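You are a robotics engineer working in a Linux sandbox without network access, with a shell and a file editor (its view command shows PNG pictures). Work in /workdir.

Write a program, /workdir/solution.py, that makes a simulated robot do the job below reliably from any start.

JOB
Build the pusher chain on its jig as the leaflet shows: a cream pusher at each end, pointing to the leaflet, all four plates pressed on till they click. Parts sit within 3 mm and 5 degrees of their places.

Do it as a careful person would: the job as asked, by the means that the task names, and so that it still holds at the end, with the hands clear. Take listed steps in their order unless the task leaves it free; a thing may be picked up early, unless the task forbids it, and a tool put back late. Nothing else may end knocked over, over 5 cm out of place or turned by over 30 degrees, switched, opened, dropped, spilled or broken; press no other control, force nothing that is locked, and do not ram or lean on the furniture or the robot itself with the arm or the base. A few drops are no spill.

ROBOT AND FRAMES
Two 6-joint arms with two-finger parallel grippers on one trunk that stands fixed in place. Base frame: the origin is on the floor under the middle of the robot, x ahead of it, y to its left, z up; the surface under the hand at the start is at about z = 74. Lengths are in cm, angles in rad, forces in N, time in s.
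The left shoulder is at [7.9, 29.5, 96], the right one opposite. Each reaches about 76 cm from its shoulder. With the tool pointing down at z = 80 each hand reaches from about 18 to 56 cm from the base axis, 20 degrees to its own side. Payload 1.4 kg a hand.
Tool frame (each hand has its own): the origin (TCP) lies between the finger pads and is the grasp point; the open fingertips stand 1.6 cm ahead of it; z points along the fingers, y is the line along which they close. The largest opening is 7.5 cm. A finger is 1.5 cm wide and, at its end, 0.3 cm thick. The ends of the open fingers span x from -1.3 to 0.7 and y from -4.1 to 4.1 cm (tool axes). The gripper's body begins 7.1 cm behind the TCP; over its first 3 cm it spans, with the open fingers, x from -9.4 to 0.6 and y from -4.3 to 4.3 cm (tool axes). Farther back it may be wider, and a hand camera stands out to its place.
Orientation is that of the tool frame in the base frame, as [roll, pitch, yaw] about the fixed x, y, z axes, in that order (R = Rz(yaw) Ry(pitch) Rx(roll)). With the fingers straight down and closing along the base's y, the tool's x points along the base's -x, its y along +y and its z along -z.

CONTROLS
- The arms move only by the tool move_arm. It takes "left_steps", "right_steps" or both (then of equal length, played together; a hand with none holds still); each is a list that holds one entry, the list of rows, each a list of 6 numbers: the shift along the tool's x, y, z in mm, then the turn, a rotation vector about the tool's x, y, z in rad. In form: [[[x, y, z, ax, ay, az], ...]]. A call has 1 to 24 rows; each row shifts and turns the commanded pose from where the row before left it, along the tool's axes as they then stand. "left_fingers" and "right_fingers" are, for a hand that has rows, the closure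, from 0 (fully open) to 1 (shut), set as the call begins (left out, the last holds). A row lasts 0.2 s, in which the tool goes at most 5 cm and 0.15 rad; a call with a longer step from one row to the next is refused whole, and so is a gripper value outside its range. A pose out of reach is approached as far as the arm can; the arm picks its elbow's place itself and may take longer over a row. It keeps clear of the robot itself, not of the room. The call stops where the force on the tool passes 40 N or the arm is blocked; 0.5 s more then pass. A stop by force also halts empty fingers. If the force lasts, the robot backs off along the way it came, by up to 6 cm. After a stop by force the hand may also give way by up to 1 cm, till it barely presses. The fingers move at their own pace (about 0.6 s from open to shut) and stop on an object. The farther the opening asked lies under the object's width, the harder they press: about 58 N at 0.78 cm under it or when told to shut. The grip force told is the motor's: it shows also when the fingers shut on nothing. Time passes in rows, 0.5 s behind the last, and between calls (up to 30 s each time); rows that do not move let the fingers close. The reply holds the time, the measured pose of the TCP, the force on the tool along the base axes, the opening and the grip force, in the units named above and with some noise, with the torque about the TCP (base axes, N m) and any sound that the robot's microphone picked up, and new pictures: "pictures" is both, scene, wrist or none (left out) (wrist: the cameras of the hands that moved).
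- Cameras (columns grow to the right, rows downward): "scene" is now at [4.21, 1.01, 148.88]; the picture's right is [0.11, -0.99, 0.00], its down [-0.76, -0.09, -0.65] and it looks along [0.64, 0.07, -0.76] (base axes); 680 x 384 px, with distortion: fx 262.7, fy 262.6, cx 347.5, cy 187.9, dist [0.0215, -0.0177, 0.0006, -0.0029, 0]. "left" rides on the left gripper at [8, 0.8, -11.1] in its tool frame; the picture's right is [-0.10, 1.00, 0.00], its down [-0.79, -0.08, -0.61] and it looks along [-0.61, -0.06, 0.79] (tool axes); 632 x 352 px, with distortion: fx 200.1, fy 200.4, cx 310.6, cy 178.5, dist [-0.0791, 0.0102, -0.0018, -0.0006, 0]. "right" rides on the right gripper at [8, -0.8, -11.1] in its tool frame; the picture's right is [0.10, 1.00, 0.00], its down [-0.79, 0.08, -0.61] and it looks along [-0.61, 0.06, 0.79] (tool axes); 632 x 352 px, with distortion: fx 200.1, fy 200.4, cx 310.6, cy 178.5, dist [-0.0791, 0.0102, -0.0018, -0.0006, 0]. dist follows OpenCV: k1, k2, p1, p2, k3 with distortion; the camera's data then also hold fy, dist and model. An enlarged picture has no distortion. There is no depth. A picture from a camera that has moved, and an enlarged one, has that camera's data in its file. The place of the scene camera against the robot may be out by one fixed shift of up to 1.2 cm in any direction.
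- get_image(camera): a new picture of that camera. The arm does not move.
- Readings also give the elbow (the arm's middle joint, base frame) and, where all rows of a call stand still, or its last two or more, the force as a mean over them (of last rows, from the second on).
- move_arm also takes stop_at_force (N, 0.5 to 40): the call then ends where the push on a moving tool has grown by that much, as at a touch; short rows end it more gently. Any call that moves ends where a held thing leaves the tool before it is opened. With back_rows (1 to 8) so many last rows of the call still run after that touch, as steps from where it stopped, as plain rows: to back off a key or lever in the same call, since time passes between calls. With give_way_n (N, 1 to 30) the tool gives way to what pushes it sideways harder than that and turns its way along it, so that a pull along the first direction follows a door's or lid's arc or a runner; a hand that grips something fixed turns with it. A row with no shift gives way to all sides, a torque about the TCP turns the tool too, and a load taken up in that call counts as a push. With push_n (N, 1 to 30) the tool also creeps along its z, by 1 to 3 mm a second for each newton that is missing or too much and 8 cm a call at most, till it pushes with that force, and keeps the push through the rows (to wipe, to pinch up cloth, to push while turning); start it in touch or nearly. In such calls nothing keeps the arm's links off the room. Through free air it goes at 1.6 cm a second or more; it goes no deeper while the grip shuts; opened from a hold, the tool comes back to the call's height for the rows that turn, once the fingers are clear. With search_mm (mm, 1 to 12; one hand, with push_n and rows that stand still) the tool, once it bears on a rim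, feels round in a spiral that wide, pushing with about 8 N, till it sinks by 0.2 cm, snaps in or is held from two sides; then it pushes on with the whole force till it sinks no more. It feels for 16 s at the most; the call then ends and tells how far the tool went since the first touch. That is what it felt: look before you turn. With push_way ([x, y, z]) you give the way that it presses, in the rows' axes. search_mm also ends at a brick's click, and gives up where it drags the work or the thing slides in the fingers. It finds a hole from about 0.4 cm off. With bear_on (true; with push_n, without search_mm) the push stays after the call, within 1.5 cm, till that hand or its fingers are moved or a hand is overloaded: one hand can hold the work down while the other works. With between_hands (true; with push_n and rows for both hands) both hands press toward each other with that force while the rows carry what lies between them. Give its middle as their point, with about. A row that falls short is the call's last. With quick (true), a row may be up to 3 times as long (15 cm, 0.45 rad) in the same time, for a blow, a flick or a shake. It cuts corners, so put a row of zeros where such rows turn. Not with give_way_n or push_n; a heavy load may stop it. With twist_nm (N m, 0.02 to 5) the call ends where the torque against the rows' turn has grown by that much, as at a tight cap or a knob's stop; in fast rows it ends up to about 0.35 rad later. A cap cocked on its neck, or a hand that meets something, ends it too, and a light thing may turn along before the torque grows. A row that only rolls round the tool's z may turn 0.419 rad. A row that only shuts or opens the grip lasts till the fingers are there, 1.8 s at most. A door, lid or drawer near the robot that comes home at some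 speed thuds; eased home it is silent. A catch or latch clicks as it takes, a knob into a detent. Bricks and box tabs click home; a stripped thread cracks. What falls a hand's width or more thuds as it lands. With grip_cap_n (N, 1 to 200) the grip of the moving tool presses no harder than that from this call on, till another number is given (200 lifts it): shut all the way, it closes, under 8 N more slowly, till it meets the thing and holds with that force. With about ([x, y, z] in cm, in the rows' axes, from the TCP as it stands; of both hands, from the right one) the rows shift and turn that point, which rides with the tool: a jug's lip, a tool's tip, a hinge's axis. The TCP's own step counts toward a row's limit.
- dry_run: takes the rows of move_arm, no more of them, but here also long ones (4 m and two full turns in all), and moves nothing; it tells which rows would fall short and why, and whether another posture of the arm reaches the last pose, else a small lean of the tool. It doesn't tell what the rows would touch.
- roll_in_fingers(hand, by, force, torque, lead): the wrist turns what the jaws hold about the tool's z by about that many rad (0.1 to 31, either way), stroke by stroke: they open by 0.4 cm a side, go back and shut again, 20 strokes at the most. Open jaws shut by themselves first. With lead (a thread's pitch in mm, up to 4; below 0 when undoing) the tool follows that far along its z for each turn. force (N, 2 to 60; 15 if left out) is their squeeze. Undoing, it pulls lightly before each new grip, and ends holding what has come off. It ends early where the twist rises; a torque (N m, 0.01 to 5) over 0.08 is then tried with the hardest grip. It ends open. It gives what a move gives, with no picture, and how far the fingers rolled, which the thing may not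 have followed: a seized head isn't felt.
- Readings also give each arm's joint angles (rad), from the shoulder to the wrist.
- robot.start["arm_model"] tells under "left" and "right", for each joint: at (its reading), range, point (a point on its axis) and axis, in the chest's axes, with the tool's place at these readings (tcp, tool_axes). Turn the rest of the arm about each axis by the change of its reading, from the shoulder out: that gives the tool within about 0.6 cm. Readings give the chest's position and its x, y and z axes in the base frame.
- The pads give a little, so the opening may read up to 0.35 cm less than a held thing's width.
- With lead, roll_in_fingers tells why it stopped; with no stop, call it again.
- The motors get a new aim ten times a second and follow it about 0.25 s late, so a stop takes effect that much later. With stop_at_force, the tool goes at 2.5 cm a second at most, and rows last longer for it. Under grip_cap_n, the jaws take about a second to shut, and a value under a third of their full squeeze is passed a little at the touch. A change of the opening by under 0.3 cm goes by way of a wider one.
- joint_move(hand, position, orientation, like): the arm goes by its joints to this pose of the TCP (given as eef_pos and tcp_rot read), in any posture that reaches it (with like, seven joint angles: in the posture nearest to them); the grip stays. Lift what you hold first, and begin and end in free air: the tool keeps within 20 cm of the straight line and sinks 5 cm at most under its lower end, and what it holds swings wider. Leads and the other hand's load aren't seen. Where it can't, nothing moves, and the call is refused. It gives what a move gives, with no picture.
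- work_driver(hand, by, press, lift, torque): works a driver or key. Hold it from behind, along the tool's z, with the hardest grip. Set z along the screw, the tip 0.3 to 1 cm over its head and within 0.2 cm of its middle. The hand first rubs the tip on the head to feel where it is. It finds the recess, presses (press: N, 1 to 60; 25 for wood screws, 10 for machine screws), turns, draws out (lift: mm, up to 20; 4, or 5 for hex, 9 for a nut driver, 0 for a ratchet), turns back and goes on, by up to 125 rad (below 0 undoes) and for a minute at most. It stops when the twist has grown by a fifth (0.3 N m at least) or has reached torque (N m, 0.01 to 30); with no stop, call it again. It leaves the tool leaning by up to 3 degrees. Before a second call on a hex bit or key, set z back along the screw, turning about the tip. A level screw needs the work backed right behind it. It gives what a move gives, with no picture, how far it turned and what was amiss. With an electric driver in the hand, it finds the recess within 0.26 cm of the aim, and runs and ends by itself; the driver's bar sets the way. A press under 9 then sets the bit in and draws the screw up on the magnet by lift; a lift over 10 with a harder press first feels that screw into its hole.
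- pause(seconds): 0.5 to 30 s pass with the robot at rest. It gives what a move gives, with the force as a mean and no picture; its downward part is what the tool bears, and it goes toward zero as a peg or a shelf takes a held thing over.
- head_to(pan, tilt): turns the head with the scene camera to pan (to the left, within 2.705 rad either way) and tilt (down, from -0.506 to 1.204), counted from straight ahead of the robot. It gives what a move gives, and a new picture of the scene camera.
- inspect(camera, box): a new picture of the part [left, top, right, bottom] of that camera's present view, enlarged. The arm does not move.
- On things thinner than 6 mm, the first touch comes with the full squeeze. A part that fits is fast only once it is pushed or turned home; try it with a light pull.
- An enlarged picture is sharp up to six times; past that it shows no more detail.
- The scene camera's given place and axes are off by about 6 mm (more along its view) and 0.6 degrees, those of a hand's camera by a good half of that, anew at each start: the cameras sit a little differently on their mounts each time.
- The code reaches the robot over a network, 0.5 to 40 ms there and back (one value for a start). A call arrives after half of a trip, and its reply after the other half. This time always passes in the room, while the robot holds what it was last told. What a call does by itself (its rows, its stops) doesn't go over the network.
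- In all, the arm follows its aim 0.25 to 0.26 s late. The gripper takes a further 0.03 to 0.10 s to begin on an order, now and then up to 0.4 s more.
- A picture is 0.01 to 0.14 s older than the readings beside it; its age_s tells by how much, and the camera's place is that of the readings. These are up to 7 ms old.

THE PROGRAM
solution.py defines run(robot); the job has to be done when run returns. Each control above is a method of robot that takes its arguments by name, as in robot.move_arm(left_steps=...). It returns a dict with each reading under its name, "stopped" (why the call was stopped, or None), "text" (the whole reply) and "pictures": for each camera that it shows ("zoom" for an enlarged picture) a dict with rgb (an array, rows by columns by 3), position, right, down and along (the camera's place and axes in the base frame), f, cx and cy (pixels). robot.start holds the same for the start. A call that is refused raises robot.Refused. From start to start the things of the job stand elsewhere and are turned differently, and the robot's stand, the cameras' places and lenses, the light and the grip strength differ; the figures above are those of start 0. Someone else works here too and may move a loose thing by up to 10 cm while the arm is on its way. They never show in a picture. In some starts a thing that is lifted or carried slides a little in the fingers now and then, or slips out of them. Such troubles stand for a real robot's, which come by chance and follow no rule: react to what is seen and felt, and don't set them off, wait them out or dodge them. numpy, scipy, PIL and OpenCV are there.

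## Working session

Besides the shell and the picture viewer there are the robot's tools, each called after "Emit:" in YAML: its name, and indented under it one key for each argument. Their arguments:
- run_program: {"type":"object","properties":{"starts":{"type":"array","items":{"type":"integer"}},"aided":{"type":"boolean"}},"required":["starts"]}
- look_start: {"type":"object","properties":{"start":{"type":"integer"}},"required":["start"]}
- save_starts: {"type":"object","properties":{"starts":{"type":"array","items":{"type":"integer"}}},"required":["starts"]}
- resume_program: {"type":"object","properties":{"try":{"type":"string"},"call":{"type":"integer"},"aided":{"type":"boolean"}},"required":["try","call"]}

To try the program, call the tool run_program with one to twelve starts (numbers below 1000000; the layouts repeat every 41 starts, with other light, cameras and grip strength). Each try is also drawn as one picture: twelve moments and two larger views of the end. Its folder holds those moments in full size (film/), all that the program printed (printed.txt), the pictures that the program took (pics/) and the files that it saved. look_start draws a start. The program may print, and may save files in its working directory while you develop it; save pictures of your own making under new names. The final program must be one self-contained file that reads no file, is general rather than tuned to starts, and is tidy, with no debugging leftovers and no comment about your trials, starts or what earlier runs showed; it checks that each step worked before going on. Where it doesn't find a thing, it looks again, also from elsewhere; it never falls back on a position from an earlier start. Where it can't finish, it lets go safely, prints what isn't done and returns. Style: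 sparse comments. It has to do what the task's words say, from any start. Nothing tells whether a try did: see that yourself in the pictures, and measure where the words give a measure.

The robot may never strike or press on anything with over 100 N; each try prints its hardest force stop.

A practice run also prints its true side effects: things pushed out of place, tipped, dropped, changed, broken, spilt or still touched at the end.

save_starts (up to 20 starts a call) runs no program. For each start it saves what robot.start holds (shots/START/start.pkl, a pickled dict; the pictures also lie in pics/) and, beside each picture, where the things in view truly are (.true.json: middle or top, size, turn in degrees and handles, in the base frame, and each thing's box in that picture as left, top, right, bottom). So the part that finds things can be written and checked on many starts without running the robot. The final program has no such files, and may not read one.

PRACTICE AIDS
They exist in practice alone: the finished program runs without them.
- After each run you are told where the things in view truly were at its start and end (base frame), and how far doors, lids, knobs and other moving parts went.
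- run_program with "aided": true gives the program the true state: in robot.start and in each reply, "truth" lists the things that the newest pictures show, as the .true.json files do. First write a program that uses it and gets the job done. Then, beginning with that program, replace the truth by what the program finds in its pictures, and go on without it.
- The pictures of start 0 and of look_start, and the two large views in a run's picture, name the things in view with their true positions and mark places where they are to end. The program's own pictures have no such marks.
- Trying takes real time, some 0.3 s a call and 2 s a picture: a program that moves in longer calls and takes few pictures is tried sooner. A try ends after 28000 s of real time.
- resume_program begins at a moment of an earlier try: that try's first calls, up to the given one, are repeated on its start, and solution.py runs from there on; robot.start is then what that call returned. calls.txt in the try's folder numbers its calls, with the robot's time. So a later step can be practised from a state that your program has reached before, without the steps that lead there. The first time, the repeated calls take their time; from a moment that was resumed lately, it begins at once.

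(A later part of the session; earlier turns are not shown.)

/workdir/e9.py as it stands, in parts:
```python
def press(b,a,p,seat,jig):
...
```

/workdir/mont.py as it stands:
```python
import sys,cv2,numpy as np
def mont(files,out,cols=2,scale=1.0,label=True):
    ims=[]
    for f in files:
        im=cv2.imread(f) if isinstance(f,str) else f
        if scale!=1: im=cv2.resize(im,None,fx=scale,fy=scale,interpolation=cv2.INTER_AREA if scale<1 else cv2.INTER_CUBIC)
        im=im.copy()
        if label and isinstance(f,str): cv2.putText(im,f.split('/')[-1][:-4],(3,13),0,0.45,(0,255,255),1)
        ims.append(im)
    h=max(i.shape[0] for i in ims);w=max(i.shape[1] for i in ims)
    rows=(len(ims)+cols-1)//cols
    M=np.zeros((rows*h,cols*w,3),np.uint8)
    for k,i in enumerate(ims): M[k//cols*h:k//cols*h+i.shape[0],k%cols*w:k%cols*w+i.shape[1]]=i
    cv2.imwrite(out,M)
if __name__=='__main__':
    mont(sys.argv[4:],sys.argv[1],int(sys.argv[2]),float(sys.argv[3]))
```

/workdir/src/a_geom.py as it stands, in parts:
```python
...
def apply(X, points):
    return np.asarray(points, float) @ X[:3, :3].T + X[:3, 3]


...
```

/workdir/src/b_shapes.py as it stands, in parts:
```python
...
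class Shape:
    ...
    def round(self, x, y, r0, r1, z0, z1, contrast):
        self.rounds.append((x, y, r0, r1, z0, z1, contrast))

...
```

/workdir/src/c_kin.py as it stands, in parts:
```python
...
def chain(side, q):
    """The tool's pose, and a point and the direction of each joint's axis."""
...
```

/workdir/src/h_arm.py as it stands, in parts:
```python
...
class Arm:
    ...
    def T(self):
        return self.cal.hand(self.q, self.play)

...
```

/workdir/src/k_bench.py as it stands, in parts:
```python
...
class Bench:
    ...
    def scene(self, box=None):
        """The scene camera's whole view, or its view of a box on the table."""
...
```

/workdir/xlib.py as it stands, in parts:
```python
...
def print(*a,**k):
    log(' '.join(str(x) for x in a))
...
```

```bash
cd /workdir && grep -n -E 'SETBACK|^==|locate inner' runs/015_start0/log.txt | cut -c1-220 | head -70
```

```text
42:== pin link -10.8 left w4.38 pitch 8 final True cost 0.2
62:== pin link -3.6 left w4.38 pitch 15 final True cost 0.4
83:== pin link -3.6 left w4.38 pitch 23 final True cost 1.0
103:== pin link 3.6 left w4.38 pitch 23 final True cost 1.2
124:== pin link 3.6 right w4.38 pitch 23 final True cost 0.9
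144:== pin link 10.8 left w4.38 pitch 38 final True cost 2.5
163:[55] locate inner link [0.84] face 1.00 share 1.00 tilt 0.4 z 73.99 d [-2.65  0.03 -0.28  0.45  0.81 -0.34]
164:[56] locate inner link [0.77] face 0.87 share 1.00 tilt 0.7 z 74.08 d [-0.63 -0.4   0.9  -0.04 -0.27  0.04]
165:[57] locate inner link [0.83] face 1.00 share 1.00 tilt 0.9 z 74.06 d [ 0.53  0.73 -0.28 -0.19 -0.17  0.11]
166:== inner link -7.2 right w1.8 pitch 0 final False cost 2.3
169:[58] locate inner link [0.75] face 1.00 share 1.00 tilt 0.4 z 74.02 d [-0.78 -0.75 -0.4   0.23  0.43 -0.04]
177:[61] locate inner link [0.84] face 0.20 share 1.00 tilt 0.6 z 74.03 d [ 3.64  3.93  0.3   0.62  0.07 -0.07]
178:[62] locate inner link [0.93] face 1.00 share 1.00 tilt 1.4 z 74.01 d [-2.79  0.53  0.01 -0.9  -0.49 -0.68]
179:== inner link -7.2 left w1.8 pitch 23 final True cost 0.8
182:[63] locate inner link [0.75] face 0.00 share 1.00 tilt 0.4 z 73.99 d [-0.16 -0.1  -0.37 -0.45  0.29  0.07]
183:SETBACK a inner link is not where it was seen
196:[64] locate inner link [0.86] face 0.20 share 1.00 tilt 1.1 z 74.04 d [-2.59  1.83  0.07  0.77  0.92 -0.1 ]
197:[65] locate inner link [0.92] face 1.00 share 1.00 tilt 1.0 z 74.06 d [-2.1   0.97  0.47 -1.81 -0.09 -0.46]
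198:== inner link -7.2 left w1.8 pitch 23 final True cost 0.9
201:[66] locate inner link [0.74] face 0.00 share 1.00 tilt 0.9 z 74.08 d [-0.16 -0.02  0.43  0.03 -0.24 -0.09]
202:SETBACK a inner link is not where it was seen
215:[67] locate inner link [0.88] face 0.13 share 1.00 tilt 0.7 z 74.03 d [-1.94  2.39 -0.06  1.28  0.83 -0.08]
217:[69] locate inner link [0.92] face 1.00 share 1.00 tilt 0.7 z 74.04 d [-1.55  1.75  0.11 -1.15  0.32 -0.12]
218:== inner link -7.2 left w1.8 pitch 23 final True cost 0.9
221:[70] locate inner link [0.76] face 0.00 share 1.00 tilt 0.5 z 74.04 d [-1.09 -0.65  0.09 -0.06 -0.33 -0.12]
222:SETBACK a inner link is not where it was seen
235:[71] locate inner link [0.85] face 0.40 share 1.00 tilt 0.8 z 74.02 d [-2.26  1.89 -0.08  1.2   0.96 -0.01]
236:[72] locate inner link [0.89] face 1.00 share 1.00 tilt 1.5 z 74.13 d [-2.22  0.88  1.16 -2.2   2.1  -0.43]
237:[73] locate inner link [0.86] face 0.13 share 1.00 tilt 0.7 z 74.09 d [-0.33 -0.67  0.67 -0.01 -0.18 -0.21]
238:[74] locate inner link [0.91] face 1.00 share 1.00 tilt 1.2 z 74.15 d [-0.4  -1.02  0.2  -0.41 -0.88 -0.13]
239:== inner link -7.2 left w1.8 pitch 23 final True cost 0.8
242:[75] locate inner link [0.76] face 0.00 share 1.00 tilt 0.5 z 74.02 d [-0.39  0.68 -0.74  0.18 -0.15  0.06]
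243:SETBACK a inner link is not where it was seen
256:[76] locate inner link [0.87] face 0.20 share 1.00 tilt 1.0 z 74.01 d [-1.92  2.43 -0.23  0.81  0.87 -0.08]
258:[78] locate inner link [0.9] face 1.00 share 1.00 tilt 1.6 z 74.03 d [-1.21  1.82  0.2  -1.   -0.8  -0.44]
259:== inner link -7.2 left w1.8 pitch 23 final True cost 1.1
262:[79] locate inner link [0.74] face 0.00 share 0.98 tilt 1.3 z 74.08 d [-1.05 -1.46  0.75 -0.43 -0.35 -0.13]
263:SETBACK a inner link is not where it was seen
276:[80] locate inner link [0.88] face 0.00 share 1.00 tilt 1.3 z 74.02 d [-1.93  1.82 -0.04  0.5   0.88 -0.09]
277:[81] locate inner link [0.9] face 1.00 share 1.00 tilt 1.3 z 74.06 d [-1.26  1.52  0.21 -0.56 -0.46 -0.18]
278:== inner link -7.2 left w1.8 pitch 23 final True cost 1.0
281:[82] locate inner link [0.73] face 0.00 share 1.00 tilt 0.9 z 74.05 d [-0.63  0.27  0.25  0.32 -0.2  -0.12]
282:SETBACK a inner link is not where it was seen
295:[83] locate inner link [0.7] face 1.00 share 1.00 tilt 0.2 z 74.17 d [-2.68  0.99  1.26  1.82  0.31 -0.29]
296:[84] locate inner link [0.77] face 1.00 share 1.00 tilt 0.4 z 74.14 d [-2.39 -0.48  1.27 -1.24  0.52 -0.53]
297:[85] locate inner link [0.8] face 0.93 share 1.00 tilt 0.6 z 74.09 d [-0.38 -1.15 -0.8  -0.78 -0.17  0.24]
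298:[86] locate inner link [0.81] face 1.00 share 1.00 tilt 0.3 z 74.12 d [-0.63 -0.63 -0.18 -0.58  0.26  0.08]
299:[87] locate inner link [0.71] face 1.00 share 1.00 tilt 0.1 z 74.17 d [1.16 1.73 0.82 0.67 0.1  0.06]
300:[88] locate inner link [0.74] face 1.00 share 1.00 tilt 0.3 z 74.15 d [ 1.41  1.5   0.33  0.47 -0.24  0.1 ]
301:== inner link 0.0 right w5.4 pitch 30 final True cost 2.2
304:[89] locate inner link [0.74] face 1.00 share 1.00 tilt 0.5 z 74.04 d [-2.25 -1.56 -1.31 -0.64 -0.02 -0.07]
335:[101] locate inner link [0.84] face 1.00 share 1.00 tilt 0.3 z 74.04 d [-1.23 -1.61 -1.17 -0.23 -0.05 -0.12]
336:== inner link 7.2 right w1.8 pitch 8 final True cost 0.2
339:[102] locate inner link [0.77] face 0.80 share 1.00 tilt 0.4 z 74.04 d [-0.1   0.28  0.03  0.29 -0.07  0.02]
356:[110] locate inner link [0.8] face 1.00 share 1.00 tilt 0.6 z 73.98 d [-3.2   0.16 -0.26 -0.23  0.83 -0.36]
357:== inner link 14.4 right w1.8 pitch 0 final True cost 0.0
360:[111] locate inner link [0.78] face 0.60 share 1.00 tilt 0.3 z 73.94 d [-1.11  0.52 -0.42  0.22  0.29  0.09]
379:== plain plate -3.6 left w1.8 pitch 23 final True cost 1.5
413:== plain plate 3.6 right w1.8 pitch 0 final False cost 3.0
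427:== plain plate 3.6 right w1.8 pitch 8 final True cost 0.8
459:== pusher plate -10.8 left w1.2 pitch 15 final True cost 0.4
502:== pusher plate 10.8 right w1.2 pitch 23 final True cost 0.8
```

```bash
cd /workdir && python mont.py /tmp/m.png 2 0.9 runs/015_start0/v061.jpg runs/015_start0/v063.jpg runs/015_start0/v102.jpg runs/015_start0/v111.jpg; grep -B12 -A3 -E '^press' runs/015_start1/log.txt | head -40 | cut -c1-200
```

```text
[85] in hand 0.83 share 0.71 gap 1.63 d [-0.13 -0.01  0.3  -0.1  -0.17 -0.04]
[86] jig 0.65 n 435 d [-0.26 -1.79 -0.07 -0.45  0.18  0.05]
   servo 1 [ 0.43 -1.37 -0.79 -0.07  0.05 -0.12]
[87] in hand 0.93 share 0.71 gap 1.63 d [-0.29  0.03  0.55  0.19 -0.13 -0.13]
[88] jig 0.68 n 489 d [ 0.   -0.03 -0.04  0.02  0.04 -0.06]
   servo 2 [ 0.2   0.54  0.91 -0.09 -0.15  0.03]
   trim 4 [[0.3, 0.5, 0.0], [0.4, 0.6, 0.0], [0.4, 0.6, 0.0], [0.4, 0.6, 0.0], [-0.0, 0.2, 0.0]]
  over: at [0.23 0.02 6.66] rot [-0.05  0.33 -0.04] F [-2.   0.7  0.4] gap 1.63 []
  push 0.1: at [0.65 1.07 5.02] rot [ 0.11  0.26 -0.05] F [-1.4  1.1  2.1] gap 1.63 []
  push 0.6: at [0.08 0.73 0.5 ] rot [0.05 0.38 0.03] F [-0.2  0.5  1.6] gap 1.63 []
[89] jig 0.67 n 388 d [ 0.47 -0.48  0.11 -0.06  0.12 -0.01]
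[90] examine 0.92 [-0.88  0.28  1.77] rot [0.53 0.17 0.09]
press closing 0 lean 0
   servo 0 [-1.23  0.82 -2.02  0.45 -0.07  0.14]
[91] jig 0.70 n 213 d [ 0.09  1.17 -0.58  0.06 -0.12 -0.02]
[92] examine 0.97 [-0.18  0.35  1.59] rot [ 0.41 -0.15  0.02]
--
[103] in hand 0.92 share 0.92 gap 5.11 d [ 0.24 -0.03 -0.36 -0.22 -0.15 -0.13]
[104] jig 0.53 n 569 d [-0.08  1.12  1.28 -0.19  0.83 -0.13]
   servo 1 [-0.55 -0.22  0.65  0.22  0.03  0.08]
[105] in hand 0.89 share 0.92 gap 5.11 d [-0.1   0.04  0.24  0.14 -0.32  0.1 ]
[106] jig 0.54 n 555 d [-0.1  -0.04  0.06 -0.07  0.1   0.02]
   servo 0 [-0.09 -0.56  0.79  0.02 -0.03  0.01]
   trim 2 [[-0.1, -0.6, 0.0], [-0.2, -0.5, 0.0], [0.2, 0.2, 0.1]]
  over: at [ 0.22 -0.23  7.42] rot [-0.19 -0.39 -0.09] F [-0.9  0.1 -0.5] gap 5.11 []
  push 0.1: at [1.29 1.34 6.21] rot [ 0.12 -0.62 -0.04] F [ 0.  -0.3  1.1] gap 5.11 []
  push 0.6: at [0.76 0.47 1.39] rot [-0.13 -0.51 -0.06] F [-0.3 -0.2  2.4] gap 5.11 []
[107] jig 0.56 n 418 d [-0.59  0.37  1.51  0.01 -0.03  0.04]
[108] examine 0.84 [0.09 1.07 0.66] rot [1.13 0.68 0.27]
press closing 90 lean -15
   servo 1 [-0.46 -1.02  0.82 -0.12 -0.23  0.03]
[109] jig 0.58 n 438 d [ 0.62 -0.47 -1.25 -0.01  0.    0.02]
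[110] examine 0.85 [-0.42  0.38  1.44] rot [1.61 0.78 0.2 ]
--
   servo 1 [-0.97 -0.02 -1.88  0.12 -0.13 -0.03]
[120] in hand 0.93 share 0.76 gap 1.07 d [ 0.2  -0.01 -0.22 -0.21 -0.78 -0.02]
[121] jig 0.55 n 405 d [ 0.05  0.7  -0.22 -0.33  0.18  0.17]
   servo 1 [ 0.64  0.69  0.29 -0.29 -0.3   0.1 ]
[122] in hand 0.93 share 0.79 gap 1.07 d [ 0.04 -0.02  0.01  0.12 -0.09  0.15]
[123] jig 0.60 n 338 d [-0.37  0.2  -0.67 -0.07  0.06  0.  ]
```

View /tmp/m.png

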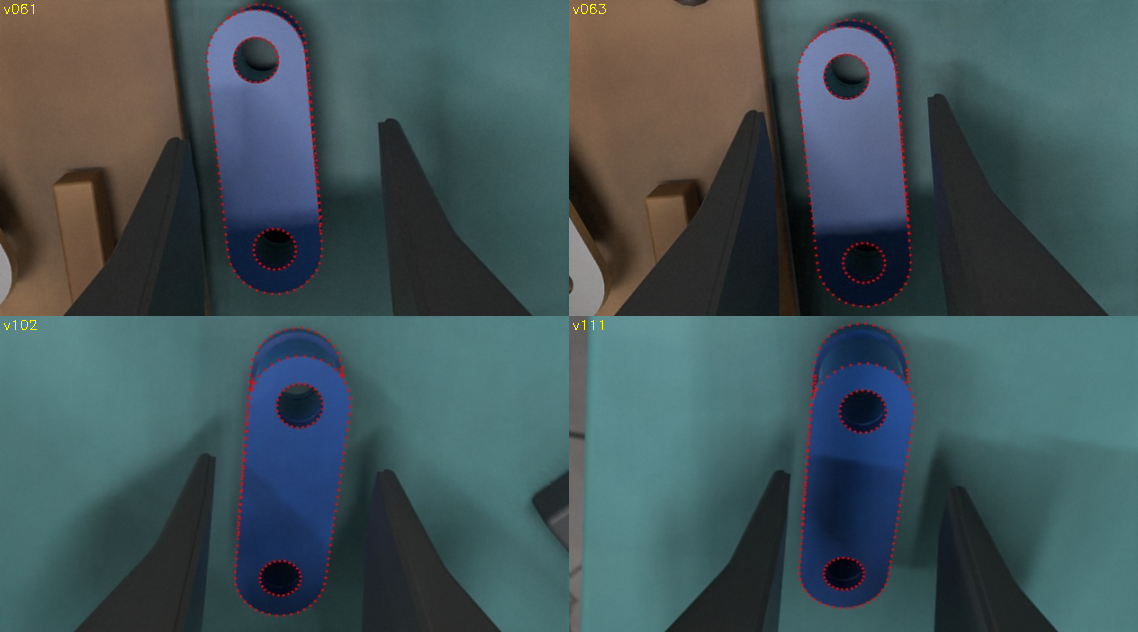

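```bash
cd /workdir && ls runs/015_start1 | grep -v jpg; grep -c . runs/015_start1/calls.txt; grep -i -n -E 'snap|heard' runs/015_start1/calls.txt runs/015_start1/printed.txt | head; head -5 runs/015_start1/calls.txt | cut -c1-300; tail -3 runs/015_start1/calls.txt | cut -c1-300; cat shots/0/*/*scene.true.json 2>/dev/null | head -60 || ls shots/0
```

```text
calls.txt
film
film.png
log.txt
pics
press.pkl
printed.txt
solution.py
740
1 5.5 s move_arm
2 6.6 s move_arm
3 12.0 s move_arm
4 15.3 s move_arm
5 16.4 s head_to
738 989.7 s inspect
739 995.9 s move_arm
740 998.8 s move_arm
{"time_s": 0.0, "things": [{"name": "pin link", "centre": [31.7, 25.1, 75.4], "size": [5.3, 1.8, 2.8], "yaw": 135.0, "tilt": 0, "foot_top_z": [74.0, 76.8], "box": [266, 268, 283, 283]}, {"name": "inner link", "centre": [47.7, -40.1, 74.9], "size": [5.2, 1.8, 1.8], "yaw": 69.0, "tilt": 0, "foot_top_z": [74.0, 75.8], "box": [485, 240, 506, 253]}, {"name": "pin link", "centre": [46.0, 16.8, 75.4], "size": [5.3, 1.8, 2.8], "yaw": 84.0, "tilt": 0, "foot_top_z": [74.0, 76.8], "box": [304, 229, 321, 239]}, {"name": "inner link", "centre": [44.2, -21.2, 74.9], "size": [5.2, 1.8, 1.8], "yaw": -47.0, "tilt": 0, "foot_top_z": [74.0, 75.8], "box": [427, 243, 441, 258]}, {"name": "pin link", "centre": [38.1, 37.5, 75.4], "size": [5.3, 1.8, 2.8], "yaw": -14.0, "tilt": 0, "foot_top_z": [74.0, 76.8], "box": [234, 243, 248, 260]}, {"name": "inner link", "centre": [54.1, -23.8, 74.9], "size": [5.2, 1.8, 1.8], "yaw": 153.0, "tilt": 0, "foot_top_z": [74.0, 75.8], "box": [434, 216, 444, 232]}, {"name": "pin link", "centre": [62.4, 34.4, 75.4], "size": [5.3, 1.8, 2.8], "yaw": -69.0, "tilt": 0, "foot_top_z": [74.0, 76.8]}, {"name": "inner link", "centre": [32.9, -39.9, 74.9], "size": [5.2, 1.8, 1.8], "yaw": -83.0, "tilt":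 0, "foot_top_z": [74.0, 75.8], "box": [497, 291, 520, 300]}, {"name": "pusher plate", "centre": [39.3, 4.0, 76.3], "size": [5.2, 7.4, 1.3], "yaw": -90.0, "tilt": 0, "foot_top_z": [75.6, 76.9], "box": [340, 243, 359, 269]}, {"name": "plain plate", "centre": [32.1, 6.8, 74.2], "size": [5.2, 1.8, 0.3], "yaw": 69.0, "tilt": 0, "foot_top_z": [74.0, 74.3], "box": [330, 275, 347, 287]}, {"name": "plain plate", "centre": [45.8, -10.8, 75.1], "size": [5.2, 1.8, 0.3], "yaw": 177.0, "tilt": 7, "foot_top_z": [74.6, 75.5], "box": [397, 234, 403, 251]}, {"name": "pusher plate", "centre": [37.5, -8.5, 76.2], "size": [5.2, 7.4, 1.3], "yaw": 21.0, "tilt": 4, "foot_top_z": [75.2, 77.2], "box": [380, 255, 407, 272]}]}
```

```bash
cd /workdir && for s in 0 1 5; do grep -E 'trim|^==|examine|NOT SEAT|over:' runs/015_start$s/log.txt | cut -c1-260 | awk '/^== pin/{p=1} /^== inner/{p=0} p'; done
```

```text
== pin link -10.8 left w4.38 pitch 8 final True cost 0.2
   trim 5 [[0.4, 0.8, -0.0], [0.3, 1.0, 0.0], [0.3, 1.0, 0.1], [0.5, 0.9, 0.1], [0.0, 1.0, 0.1], [0.0, -0.0, 0.1]]
  over: at [-0.02 -0.02  3.09] rot [-0.    0.57 -0.07] F [ 2.7 -0.9 -0.2] gap 4.21 []
[9] examine 0.81 [-0.17 -0.04  0.8 ] rot [ 0.65 -0.22 -0.45]
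== pin link -3.6 left w4.38 pitch 15 final True cost 0.4
   trim 19 [[0.3, -0.5, 0.0], [0.2, -0.4, 0.0], [0.1, -0.4, 0.0], [0.1, -0.4, 0.0], [0.1, -0.4, 0.0], [0.2, -0.5, 0.0], [0.1, -0.4, 0.0], [0.1, -0.4, 0.0], [-1.8, 1.0, 0.0], [0.5, -0.3, 0.0], [-1.5, 0.7, 0.0], [1.1, -0.7, 0.0], [-0.9, 0.3, 0.0], [0.6, -0.6, -0
  over: at [-0.14 -0.85  5.33] rot [-0.2  -0.39 -0.04] F [-3.4  2.4  0.1] gap 4.19 []
[18] examine 0.82 [ 0.25 -1.28  1.45] rot [-8.06 -0.23  0.21]
NOT SEATED 0.2714356408101208
== pin link -3.6 left w4.38 pitch 23 final True cost 1.0
   trim 19 [[0.3, 0.1, 0.1], [-0.3, 0.6, 0.0], [-0.2, 0.5, 0.0], [0.4, 0.2, 0.0], [0.2, 0.3, 0.0], [0.2, 0.3, 0.0], [0.2, 0.3, 0.0], [-0.1, -1.2, -0.1], [-0.1, -1.1, -0.1], [-0.0, -0.3, -0.1], [-0.1, -0.2, -0.1], [0.0, -0.3, -0.1], [-0.0, -0.2, -0.1], [-0.0, -
  over: at [ 0.33 -0.12  1.37] rot [-0.1  -0.18  0.03] F [-2.7  0.5  0.5] gap 4.21 []
[27] examine 0.84 [0.09 0.1  0.45] rot [ 0.85 -0.2   0.1 ]
== pin link 3.6 left w4.38 pitch 23 final True cost 1.2
   trim 19 [[-1.2, 0.1, 0.1], [0.5, -0.4, 0.1], [0.9, -0.4, 0.1], [-0.3, 0.9, -0.2], [-0.3, 0.8, -0.1], [1.3, -0.4, -0.1], [-0.6, 1.2, 0.1], [0.8, 0.2, 0.1], [0.5, -0.1, 0.2], [0.6, -0.2, 0.2], [-1.1, 1.3, 0.2], [-0.6, 0.9, 0.2], [0.6, -0.1, -0.0], [1.2, -0.5,
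  over: at [1.21 1.69 5.42] rot [ 0.65 -0.26  0.08] F [ 2.7 -1.4 -0.3] gap 4.21 []
[36] examine 0.84 [0.28 1.99 1.92] rot [9.4  0.   0.72]
NOT SEATED 0.33872872390902686
== pin link 3.6 right w4.38 pitch 23 final True cost 0.9
   trim 3 [[0.2, 0.8, -0.0], [0.4, 0.8, 0.0], [0.4, 0.8, 0.0], [-0.1, 0.0, -0.0]]
  over: at [0.03 0.13 2.04] rot [-0.24  0.19  0.03] F [-6.1 -4.1  0.3] gap 4.21 []
[45] examine 0.79 [-0.03 -0.1   0.56] rot [ 0.86 -0.18 -0.29]
== pin link 10.8 left w4.38 pitch 38 final True cost 2.5
   trim 11 [[-1.0, -1.0, -0.1], [-0.0, -1.0, -0.2], [-0.1, 0.7, -0.0], [-0.7, 1.3, -0.0], [-0.8, 1.3, -0.0], [-0.9, 1.4, -0.0], [0.3, 0.2, -0.0], [0.0, 0.3, -0.0], [0.0, 0.3, -0.1], [0.0, 0.3, -0.1], [0.0, 0.3, -0.1], [-0.1, -0.1, -0.1]]
  over: at [-0.11  0.1   2.44] rot [-0.   -0.17  0.11] F [-1.7  0.8 -1.1] gap 4.21 []
[54] examine 0.79 [-0.24 -0.02  0.35] rot [ 0.53 -0.06  0.2 ]
== pin link -10.8 left w4.38 pitch 0 final True cost 0.0
   trim 15 [[-0.1, 0.2, 0.1], [-0.1, 0.2, 0.1], [-0.2, 0.2, 0.1], [-0.2, 0.2, 0.1], [-0.9, -0.2, -0.3], [-0.7, -0.4, 0.1], [0.1, -0.5, 0.1], [0.0, -0.4, 0.1], [0.0, -0.4, 0.1], [-0.2, -0.4, 0.1], [-0.2, -0.4, 0.1], [-0.0, 0.4, 0.1], [0.1, 0.4, 0.1], [-0.0, 0.5
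  over: at [ 0.12 -0.04  4.76] rot [-0.38  0.03  0.11] F [-0.4 -0.6  0.1] gap 4.22 []
[9] examine 0.81 [0.25 0.04 1.04] rot [ 0.68 -0.15  0.09]
== pin link -3.6 left w4.38 pitch 0 final True cost 0.1
   trim 2 [[0.2, -0.1, -0.1], [0.5, -0.1, -0.2], [0.2, 0.0, -0.2]]
  over: at [ 0.03 -0.17  3.54] rot [-0.23  0.19  0.19] F [-3.9  1.7  0.7] gap 4.22 []
[18] examine 0.82 [-0.18  0.04  1.08] rot [ 0.4  -0.76  0.22]
== pin link 3.6 left w4.38 pitch 8 final True cost 0.3
   trim 19 [[0.1, -0.4, -0.0], [0.1, -0.4, -0.0], [-0.6, 0.1, -0.0], [0.1, -0.3, -0.0], [0.2, -0.4, -0.0], [0.4, -0.4, -0.0], [0.5, -0.5, -0.0], [0.4, -0.4, -0.0], [-0.1, 0.7, 0.0], [0.3, 0.4, 0.0], [0.3, 0.4, 0.0], [0.4, -0.3, -0.0], [0.5, 0.2, 0.0], [0.4, 0.
  over: at [0.1  0.48 3.37] rot [-0.01  0.54  0.03] F [-1.3  1.  -0.4] gap 4.22 []
[27] examine 0.81 [-0.03 -0.4   0.67] rot [ 0.76 -0.4  -0.23]
== pin link 10.8 left w4.38 pitch 8 final False cost 1.9
== pin link 10.8 right w4.38 pitch 8 final True cost 0.2
   trim 2 [[0.9, 0.0, 0.4], [0.6, 0.1, 0.4], [0.2, 0.0, 0.1]]
  over: at [ 0.04 -0.14  3.14] rot [ 0.12  0.1  -0.07] F [-0.1  0.   0.1] gap 4.22 []
[43] examine 0.78 [0.24 0.12 0.41] rot [ 0.44 -0.04  0.56]
== pin link -10.8 left w4.38 pitch 0 final True cost 0.0
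   trim 9 [[-1.3, 0.1, 0.2], [0.4, 0.1, 0.2], [0.5, -0.1, 0.2], [-1.0, 0.4, -0.1], [1.1, -0.6, -0.1], [0.1, -0.3, -0.1], [-0.0, -0.3, -0.1], [-0.0, -0.3, -0.1], [-0.2, 0.1, -0.1], [-0.0, 0.0, -0.1]]
  over: at [0.05 0.01 2.26] rot [-0.03  0.32  0.12] F [-2.2  0.6  0.6] gap 4.22 []
[22] examine 0.76 [-0.03  0.46  1.13] rot [ 1.03 -0.2  -0.17]
== pin link -3.6 left w4.38 pitch 0 final True cost 0.0
   trim 19 [[0.0, -1.1, -0.1], [-0.8, -0.7, -0.1], [-0.6, -0.6, 0.0], [0.3, -0.4, 0.0], [0.3, -0.4, 0.0], [0.2, 0.6, 0.0], [-0.0, 0.6, 0.1], [0.0, 0.6, 0.1], [-0.0, 0.3, 0.0], [0.1, 0.2, 0.0], [0.1, 0.2, 0.0], [0.1, 0.2, 0.0], [0.1, 0.3, 0.0], [0.2, 0.3, 0.0],
  over: at [-0.25  0.78  1.4 ] rot [ 0.15 -0.06 -0.24] F [1.8 0.  0.1] gap 4.22 []
[31] examine 0.79 [0.23 0.21 0.75] rot [ 0.62 -0.39 -0.52]
== pin link 3.6 left w4.38 pitch 23 final False cost 1.8
== pin link 3.6 left w4.38 pitch 0 final True cost 0.0
   trim 11 [[1.2, -0.5, -0.0], [1.3, -0.6, -0.0], [-0.2, 0.3, 0.0], [-0.3, 0.3, 0.1], [-0.2, 0.3, 0.1], [-0.0, 0.2, 0.0], [-0.0, 0.2, 0.0], [-0.0, 0.2, 0.0], [0.6, -0.5, 0.0], [0.6, -0.5, 0.1], [-0.3, 0.2, 0.1], [-0.2, 0.1, 0.1]]
  over: at [0.07 0.2  1.49] rot [ 0.25  0.25 -0.09] F [ 1.5 -0.6  1.2] gap 4.22 []
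[46] examine 0.78 [ 0.11 -0.26  1.03] rot [ 0.69  0.06 -0.1 ]
== pin link 10.8 left w0.78 pitch 8 final True cost 1.9
   trim 6 [[0.1, -1.4, 0.1], [-1.5, 0.5, -0.1], [-0.6, 0.5, -0.2], [0.2, -0.4, -0.2], [0.2, -0.4, -0.2], [0.2, -0.4, -0.2], [0.1, -0.1, -0.2]]
  over: at [-0.14 -0.1   5.61] rot [-0.62  0.05  0.19] F [-1.9  2.1 -0.7] gap 0.65 []
[55] examine 0.77 [0.17 1.3  2.01] rot [ 8.35 -0.09  0.87]
NOT SEATED 0.33206072416274285
== pin link 10.8 right w4.38 pitch 0 final True cost 0.0
   trim 5 [[0.8, 0.5, -0.2], [-0.2, -0.2, 0.1], [-0.2, -0.2, 0.1], [-0.2, -0.2, 0.1], [-0.2, -0.2, 0.1], [-0.1, -0.2, 0.1]]
  over: at [-0.15  0.17  0.75] rot [-0.09  0.1  -0.08] F [1.5 1.8 0.6] gap 4.22 []
[64] examine 0.76 [-0.13 -0.14  0.83] rot [ 0.64  0.18 -0.04]
```

```bash
cd /workdir && cat dev.py ed.py t13.py | head -90; cat > /tmp/dist.py <<'E'
import json,glob,numpy as np
rows=[]
for s in range(20):
    f=glob.glob(f'/workdir/shots/{s}/**/*scene.true.json',recursive=True)[0]
    for t in json.load(open(f))['things']:
        c=np.array(t['centre'][:2]); d=[np.linalg.norm(c-(6,y)) for y in (30,-30)]
        rows.append((round(min(d),1),s,t['name'],t['centre'][:2],t['yaw']))
rows.sort(reverse=True)
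for r in rows[:22]: print(r)
print(rows[-6:])
E
python /tmp/dist.py
```

```text
import pickle,glob,time,sys,os
for f in sorted(glob.glob('/workdir/src/*.py')):
    exec(compile(open(f).read(),f,'exec'))
from mont import mont
np.set_printoptions(precision=3,suppress=True,linewidth=200)
STARTS=[0,1,2,4,5,6,7,10,11,13,15,16,17,18]
def data(s): return pickle.load(open(glob.glob(f'/workdir/runs/00[78]_start{s}/log.pkl')[0],'rb'))
def draw(view,items,k=1,im=None,others=()):
    if im is None: im=cv2.resize(view.rgb[:,:,::-1],None,fx=k,fy=k,interpolation=cv2.INTER_CUBIC)
    for shape,X,*col in items:
        rows=shape.visible(apply(inv(X),view.X[:3,3]));P=apply(X,rows[:,:3]);P=P[view.shows(P,others)]
        for u in view.project(P): cv2.circle(im,tuple(np.rint(((u+.5)*k-.5)*8).astype(int)),6,col[0] if col else (0,0,255),-1,cv2.LINE_AA,3)
    return im
def crop(im,view,c,half,k=1,size=300):
    u=(view.project(c)[0]+.5)*k-.5;h=half*view.scale(c)*k
    return cv2.warpAffine(im,np.array([[size/2/h,0,size/2-u[0]*size/2/h],[0,size/2/h,size/2-u[1]*size/2/h]]),(size,size),flags=cv2.INTER_LINEAR)
def text(im,s,y=14): cv2.putText(im,s,(3,y),0,.45,(0,0,0),3);cv2.putText(im,s,(3,y),0,.45,(0,255,255),1);return im
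MOUNT={s:mount(s) for s in SIDES}
def toolpose(e):
    r=e['r'];s=e['side'];return pose(r[s+'_eef_pos'],Rotation.from_euler('xyz',r[s+'_tcp_rot']).as_matrix())
def qof(e): return np.delete(np.array(e['r'][e['side']+'_joint angles']),2)
def handview(e,key='pic'):
    V=View(e[key]);gap=round(e['r'][e['side']+'_finger_gap'],1);V.blockers=[(gripper(gap),inv(MOUNT[e['side']]))];return V
def truepose(t):
    off={'pin link':[0,0,1.4],'inner link':[0,0,.9],'plain plate':[0,0,.15],'pusher plate':[0,2.8,.65]}[t['name']];R=rz(t['yaw']*DEG)
    return pose(np.array(t['centre'])-R@off,R)
JIGS=pickle.load(open('/workdir/jigs.pkl','rb'))
def sub(f,a,b,n=1):
    s=open('/workdir/src/'+f).read();assert a in s,(f,a);open('/workdir/src/'+f,'w').write(s.replace(a,b) if n==0 else s.replace(a,b,n))
def between(f,a,b,new):
    s=open('/workdir/src/'+f).read();i=s.index(a);j=s.index(b,i) if b else len(s);open('/workdir/src/'+f,'w').write(s[:i]+new+s[j:])
exec(open('dev.py').read())
S={**pickle.load(open('surv0.pkl','rb')),**pickle.load(open('surv1.pkl','rb'))}
class A:
    def __init__(s,side):s.side=side;s.cal=Calibration(side)
def fake(s):
    b=Bench.__new__(Bench);d=S[s];b.jig=d['jig'];b.arms=[A(k) for k in SIDES];b.parts=[Part(k,X,None) for k,X in d['parts']]
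    b.table=Terrain(np.kron(d['table'],np.ones((5,5))));b.ground=Terrain(np.kron(d['heights'],np.ones((5,5))),[(FIXTURE,b.jig)]);return b
def desc(m):
    T=m.X@m.G;return f"{m.arm.side[0]}{m.width}/{np.arccos(-T[2,2])/DEG:.0f}{'' if m.final else '>'}({m.cost:.1f})"
if __name__=='__main__':
  for s in STARTS[int(sys.argv[1])::2]:
    t0=time.time();b=fake(s);out=[]
    while True:
        c=[p for p in b.parts if on_jig(b,p)]
        if not c:break
        m,p=min(((plan(b,p),p) for p in c),key=lambda a:a[0].cost)
        if m.cost==np.inf:out.append('NOCLEAR '+p.kind+str(round(tilt_of(p.X)/DEG)));b.parts.remove(p);continue
        out.append('clr:'+desc(m));p.X=m.X
    for st in STAGES:
        out.append('|')
        for seat in st:
            c=[p for p in b.parts if p.kind==seat.kind and not p.seat];T=[b.jig@seat.pose(seat.release,t) for t in seat.turns]
            if not c:continue
            m,p=min(((plan(b,p,T),p) for p in c),key=lambda a:a[0].cost)
            for k in range(4):
                if m.cost==np.inf:out.append(f'FAIL{p.X[:2,3].round()}t{tilt_of(p.X)/DEG:.0f}');break
                out.append(desc(m));p.X=m.X
                if m.final:break
                m=plan(b,p,T)
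            p.seat=seat;p.X=b.jig@seat.pose()
    print(s,b.jig[:2,3].round(),round(time.time()-t0),' '.join(out))
(np.float64(73.8), 15, 'leaflet', [75.4, -5.0], -85.0)
(np.float64(67.0), 6, 'inner link', [68.4, -5.6], -169.0)
(np.float64(64.7), 18, 'inner link', [68.2, -47.8], -153.0)
(np.float64(64.5), 16, 'leaflet', [69.1, 16.8], -82.0)
(np.float64(62.9), 6, 'inner link', [67.5, -43.3], 176.0)
(np.float64(62.6), 2, 'pin link', [65.7, 11.1], 177.0)
(np.float64(62.3), 7, 'leaflet', [62.1, -3.0], -94.0)
(np.float64(61.1), 14, 'leaflet', [65.8, -17.4], -92.0)
(np.float64(59.8), 11, 'pin link', [64.0, 44.7], 82.0)
(np.float64(57.3), 12, 'pin link', [63.2, 26.6], -8.0)
(np.float64(57.1), 3, 'pin link', [62.9, 25.6], 148.0)
(np.float64(56.8), 13, 'pin link', [60.4, 46.5], -46.0)
(np.float64(56.6), 0, 'pin link', [62.4, 34.4], -69.0)
(np.float64(56.5), 6, 'pusher plate', [56.3, 4.3], 154.0)
(np.float64(55.2), 8, 'pin link', [60.0, 41.3], 95.0)
(np.float64(54.9), 13, 'pusher plate', [57.2, 10.2], -17.0)
(np.float64(53.8), 18, 'plain plate', [54.0, 5.8], -170.0)
(np.float64(53.6), 16, 'inner link', [59.4, -34.4], 32.0)
(np.float64(53.4), 16, 'inner link', [57.8, -17.1], -4.0)
(np.float64(53.1), 2, 'plain plate', [52.7, -4.8], 37.0)
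(np.float64(52.4), 11, 'pusher plate', [54.6, 10.3], -155.0)
(np.float64(52.2), 18, 'pusher plate', [49.7, -1.5], -99.0)
[(np.float64(21.7), 4, 'pin link', [27.7, 30.2], -40.0), (np.float64(21.1), 5, 'pin link', [26.2, 23.9], 94.0), (np.float64(20.1), 5, 'inner link', [23.9, -39.1], 108.0), (np.float64(18.3), 5, 'pin link', [22.1, 21.2], -87.0), (np.float64(16.4), 14, 'inner link', [21.4, -35.6], 119.0), (np.float64(16.0), 17, 'pin link', [21.7, 27.0], 174.0)]
```

```bash
cd /workdir && cat > /tmp/k.py <<'E'
exec(open('dev.py').read())
R=[r for s in (0,1,5) for r in pickle.load(open(f'runs/015_start{s}/press.pkl','rb'))]
D=[];T=[]
for side,aim,q,F,M in R:
    X,P,A=chain(side,q);tau=(np.cross(A,(X[:3,3]-P)/100)@F+A@np.array(M));D.append(q-aim);T.append(tau)
D=np.array(D);T=np.array(T)
for j in range(6):
    a=np.polyfit(T[:,j],D[:,j],1);print(j,'K',1/a[0],'off',a[1],'res',np.std(D[:,j]-np.polyval(a,T[:,j])),'range',T[:,j].min(),T[:,j].max())
E
python /tmp/k.py
```

```text
0 K 126.00328317529792 off 0.0012108430430838337 res 0.004105763231624874 range -0.351835 1.112082
1 K 83.38909436939942 off -0.0054263483699729595 res 0.007634792521188482 range -9.717275887493939 -0.3372098408337619
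2 K 83.34524982856753 off -0.0038784311307442825 res 0.013422099065910149 range -3.7902989451963855 0.16907625123331071
3 K 14.910307308898718 off 0.019099723004741564 res 0.027707531663391023 range -0.6364599309401151 1.6247933086389157
4 K 29.851688842595635 off -0.0006855068288169912 res 0.00878198843413042 range -0.27211111330001614 0.47234507154403127
5 K 26.57831610135239 off 0.001429772436632097 res 0.005740752210075263 range -0.10002483236314066 0.17183966542524445
```

```bash
cd /workdir && cat > /tmp/k.py <<'E'
exec(open('dev.py').read())
R=pickle.load(open(f'runs/015_start1/press.pkl','rb'))[:8]+pickle.load(open(f'runs/015_start0/press.pkl','rb'))[:3]
for side,aim,q,F,M in R:
    X,P,A=chain(side,q);tau=(np.cross(A,(X[:3,3]-P)/100)@F+A@np.array(M));t0=np.cross(A,(apply(X,(0,0,1.6))-P)/100)@F
    print((q-aim)*1000,tau,t0,M)
E
python /tmp/k.py
```

```text
[ -4.112 -17.554  -7.443  17.287 -14.74   -6.215] [ 0.176 -0.571  0.078  0.418 -0.118  0.084] [ 0.186 -0.542  0.107  0.447 -0.024  0.073] [-0.09, 0.05, 0.01]
[ -4.19  -26.611 -17.351  36.404 -14.737  -6.294] [ 0.106 -1.718 -0.525  0.444  0.11   0.064] [ 0.106 -1.704 -0.511  0.458  0.109  0.064] [0.0, 0.01, 0.0]
[ -2.044 -41.167 -27.862  61.32   -8.893  -4.194] [ 0.224 -3.365 -1.564  0.296  0.166  0.037] [ 0.234 -3.394 -1.593  0.267  0.214  0.027] [-0.03, 0.06, 0.01]
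[  1.74  -55.924 -36.478  84.819   5.948   3.405] [ 0.348 -4.185 -1.575  0.777  0.195  0.034] [ 0.288 -4.215 -1.604  0.748  0.294  0.094] [-0.06, 0.11, -0.06]
[  3.577 -72.72  -40.21  104.427  12.259   5.117] [ 0.506 -6.154 -2.74   0.687  0.305  0.06 ] [ 0.505 -6.246 -2.832  0.595  0.418  0.062] [-0.05, 0.16, 0.0]
[  6.641 -90.683 -45.027 128.18   19.885   8.039] [ 0.535 -6.792 -2.404  1.391  0.399  0.107] [ 0.463 -6.778 -2.39   1.405  0.513  0.178] [-0.08, 0.11, -0.07]
[   9.403 -107.879  -49.998  151.441   27.521   12.647] [ 0.776 -8.132 -3.159  1.388  0.361  0.172] [ 0.784 -8.19  -3.217  1.331  0.554  0.165] [-0.12, 0.21, 0.01]
[  10.263 -126.244  -52.64   172.409   31.123   13.407] [ 1.112 -9.717 -3.79   1.625  0.472  0.156] [ 1.069 -9.763 -3.836  1.579  0.623  0.199] [-0.09, 0.19, -0.04]
[  6.659 -26.186  16.091  -7.823   1.564   1.564] [ 0.246 -1.48  -0.727  0.003 -0.055 -0.031] [ 0.217 -1.579 -0.826 -0.095 -0.051  0.015] [0.05, 0.07, -0.03]
[  6.878 -36.166   9.458   3.25    2.181   1.275] [ 0.175 -2.26  -1.17  -0.074 -0.028 -0.012] [ 0.166 -2.376 -1.286 -0.191 -0.022  0.015] [0.05, 0.08, -0.01]
[  5.094 -45.932  -0.538  -4.615  10.225   0.432] [-0.243 -2.108 -0.388  0.581  0.073 -0.1  ] [-0.277 -2.16  -0.44   0.529  0.142 -0.085] [0.0, 0.08, -0.02]
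```

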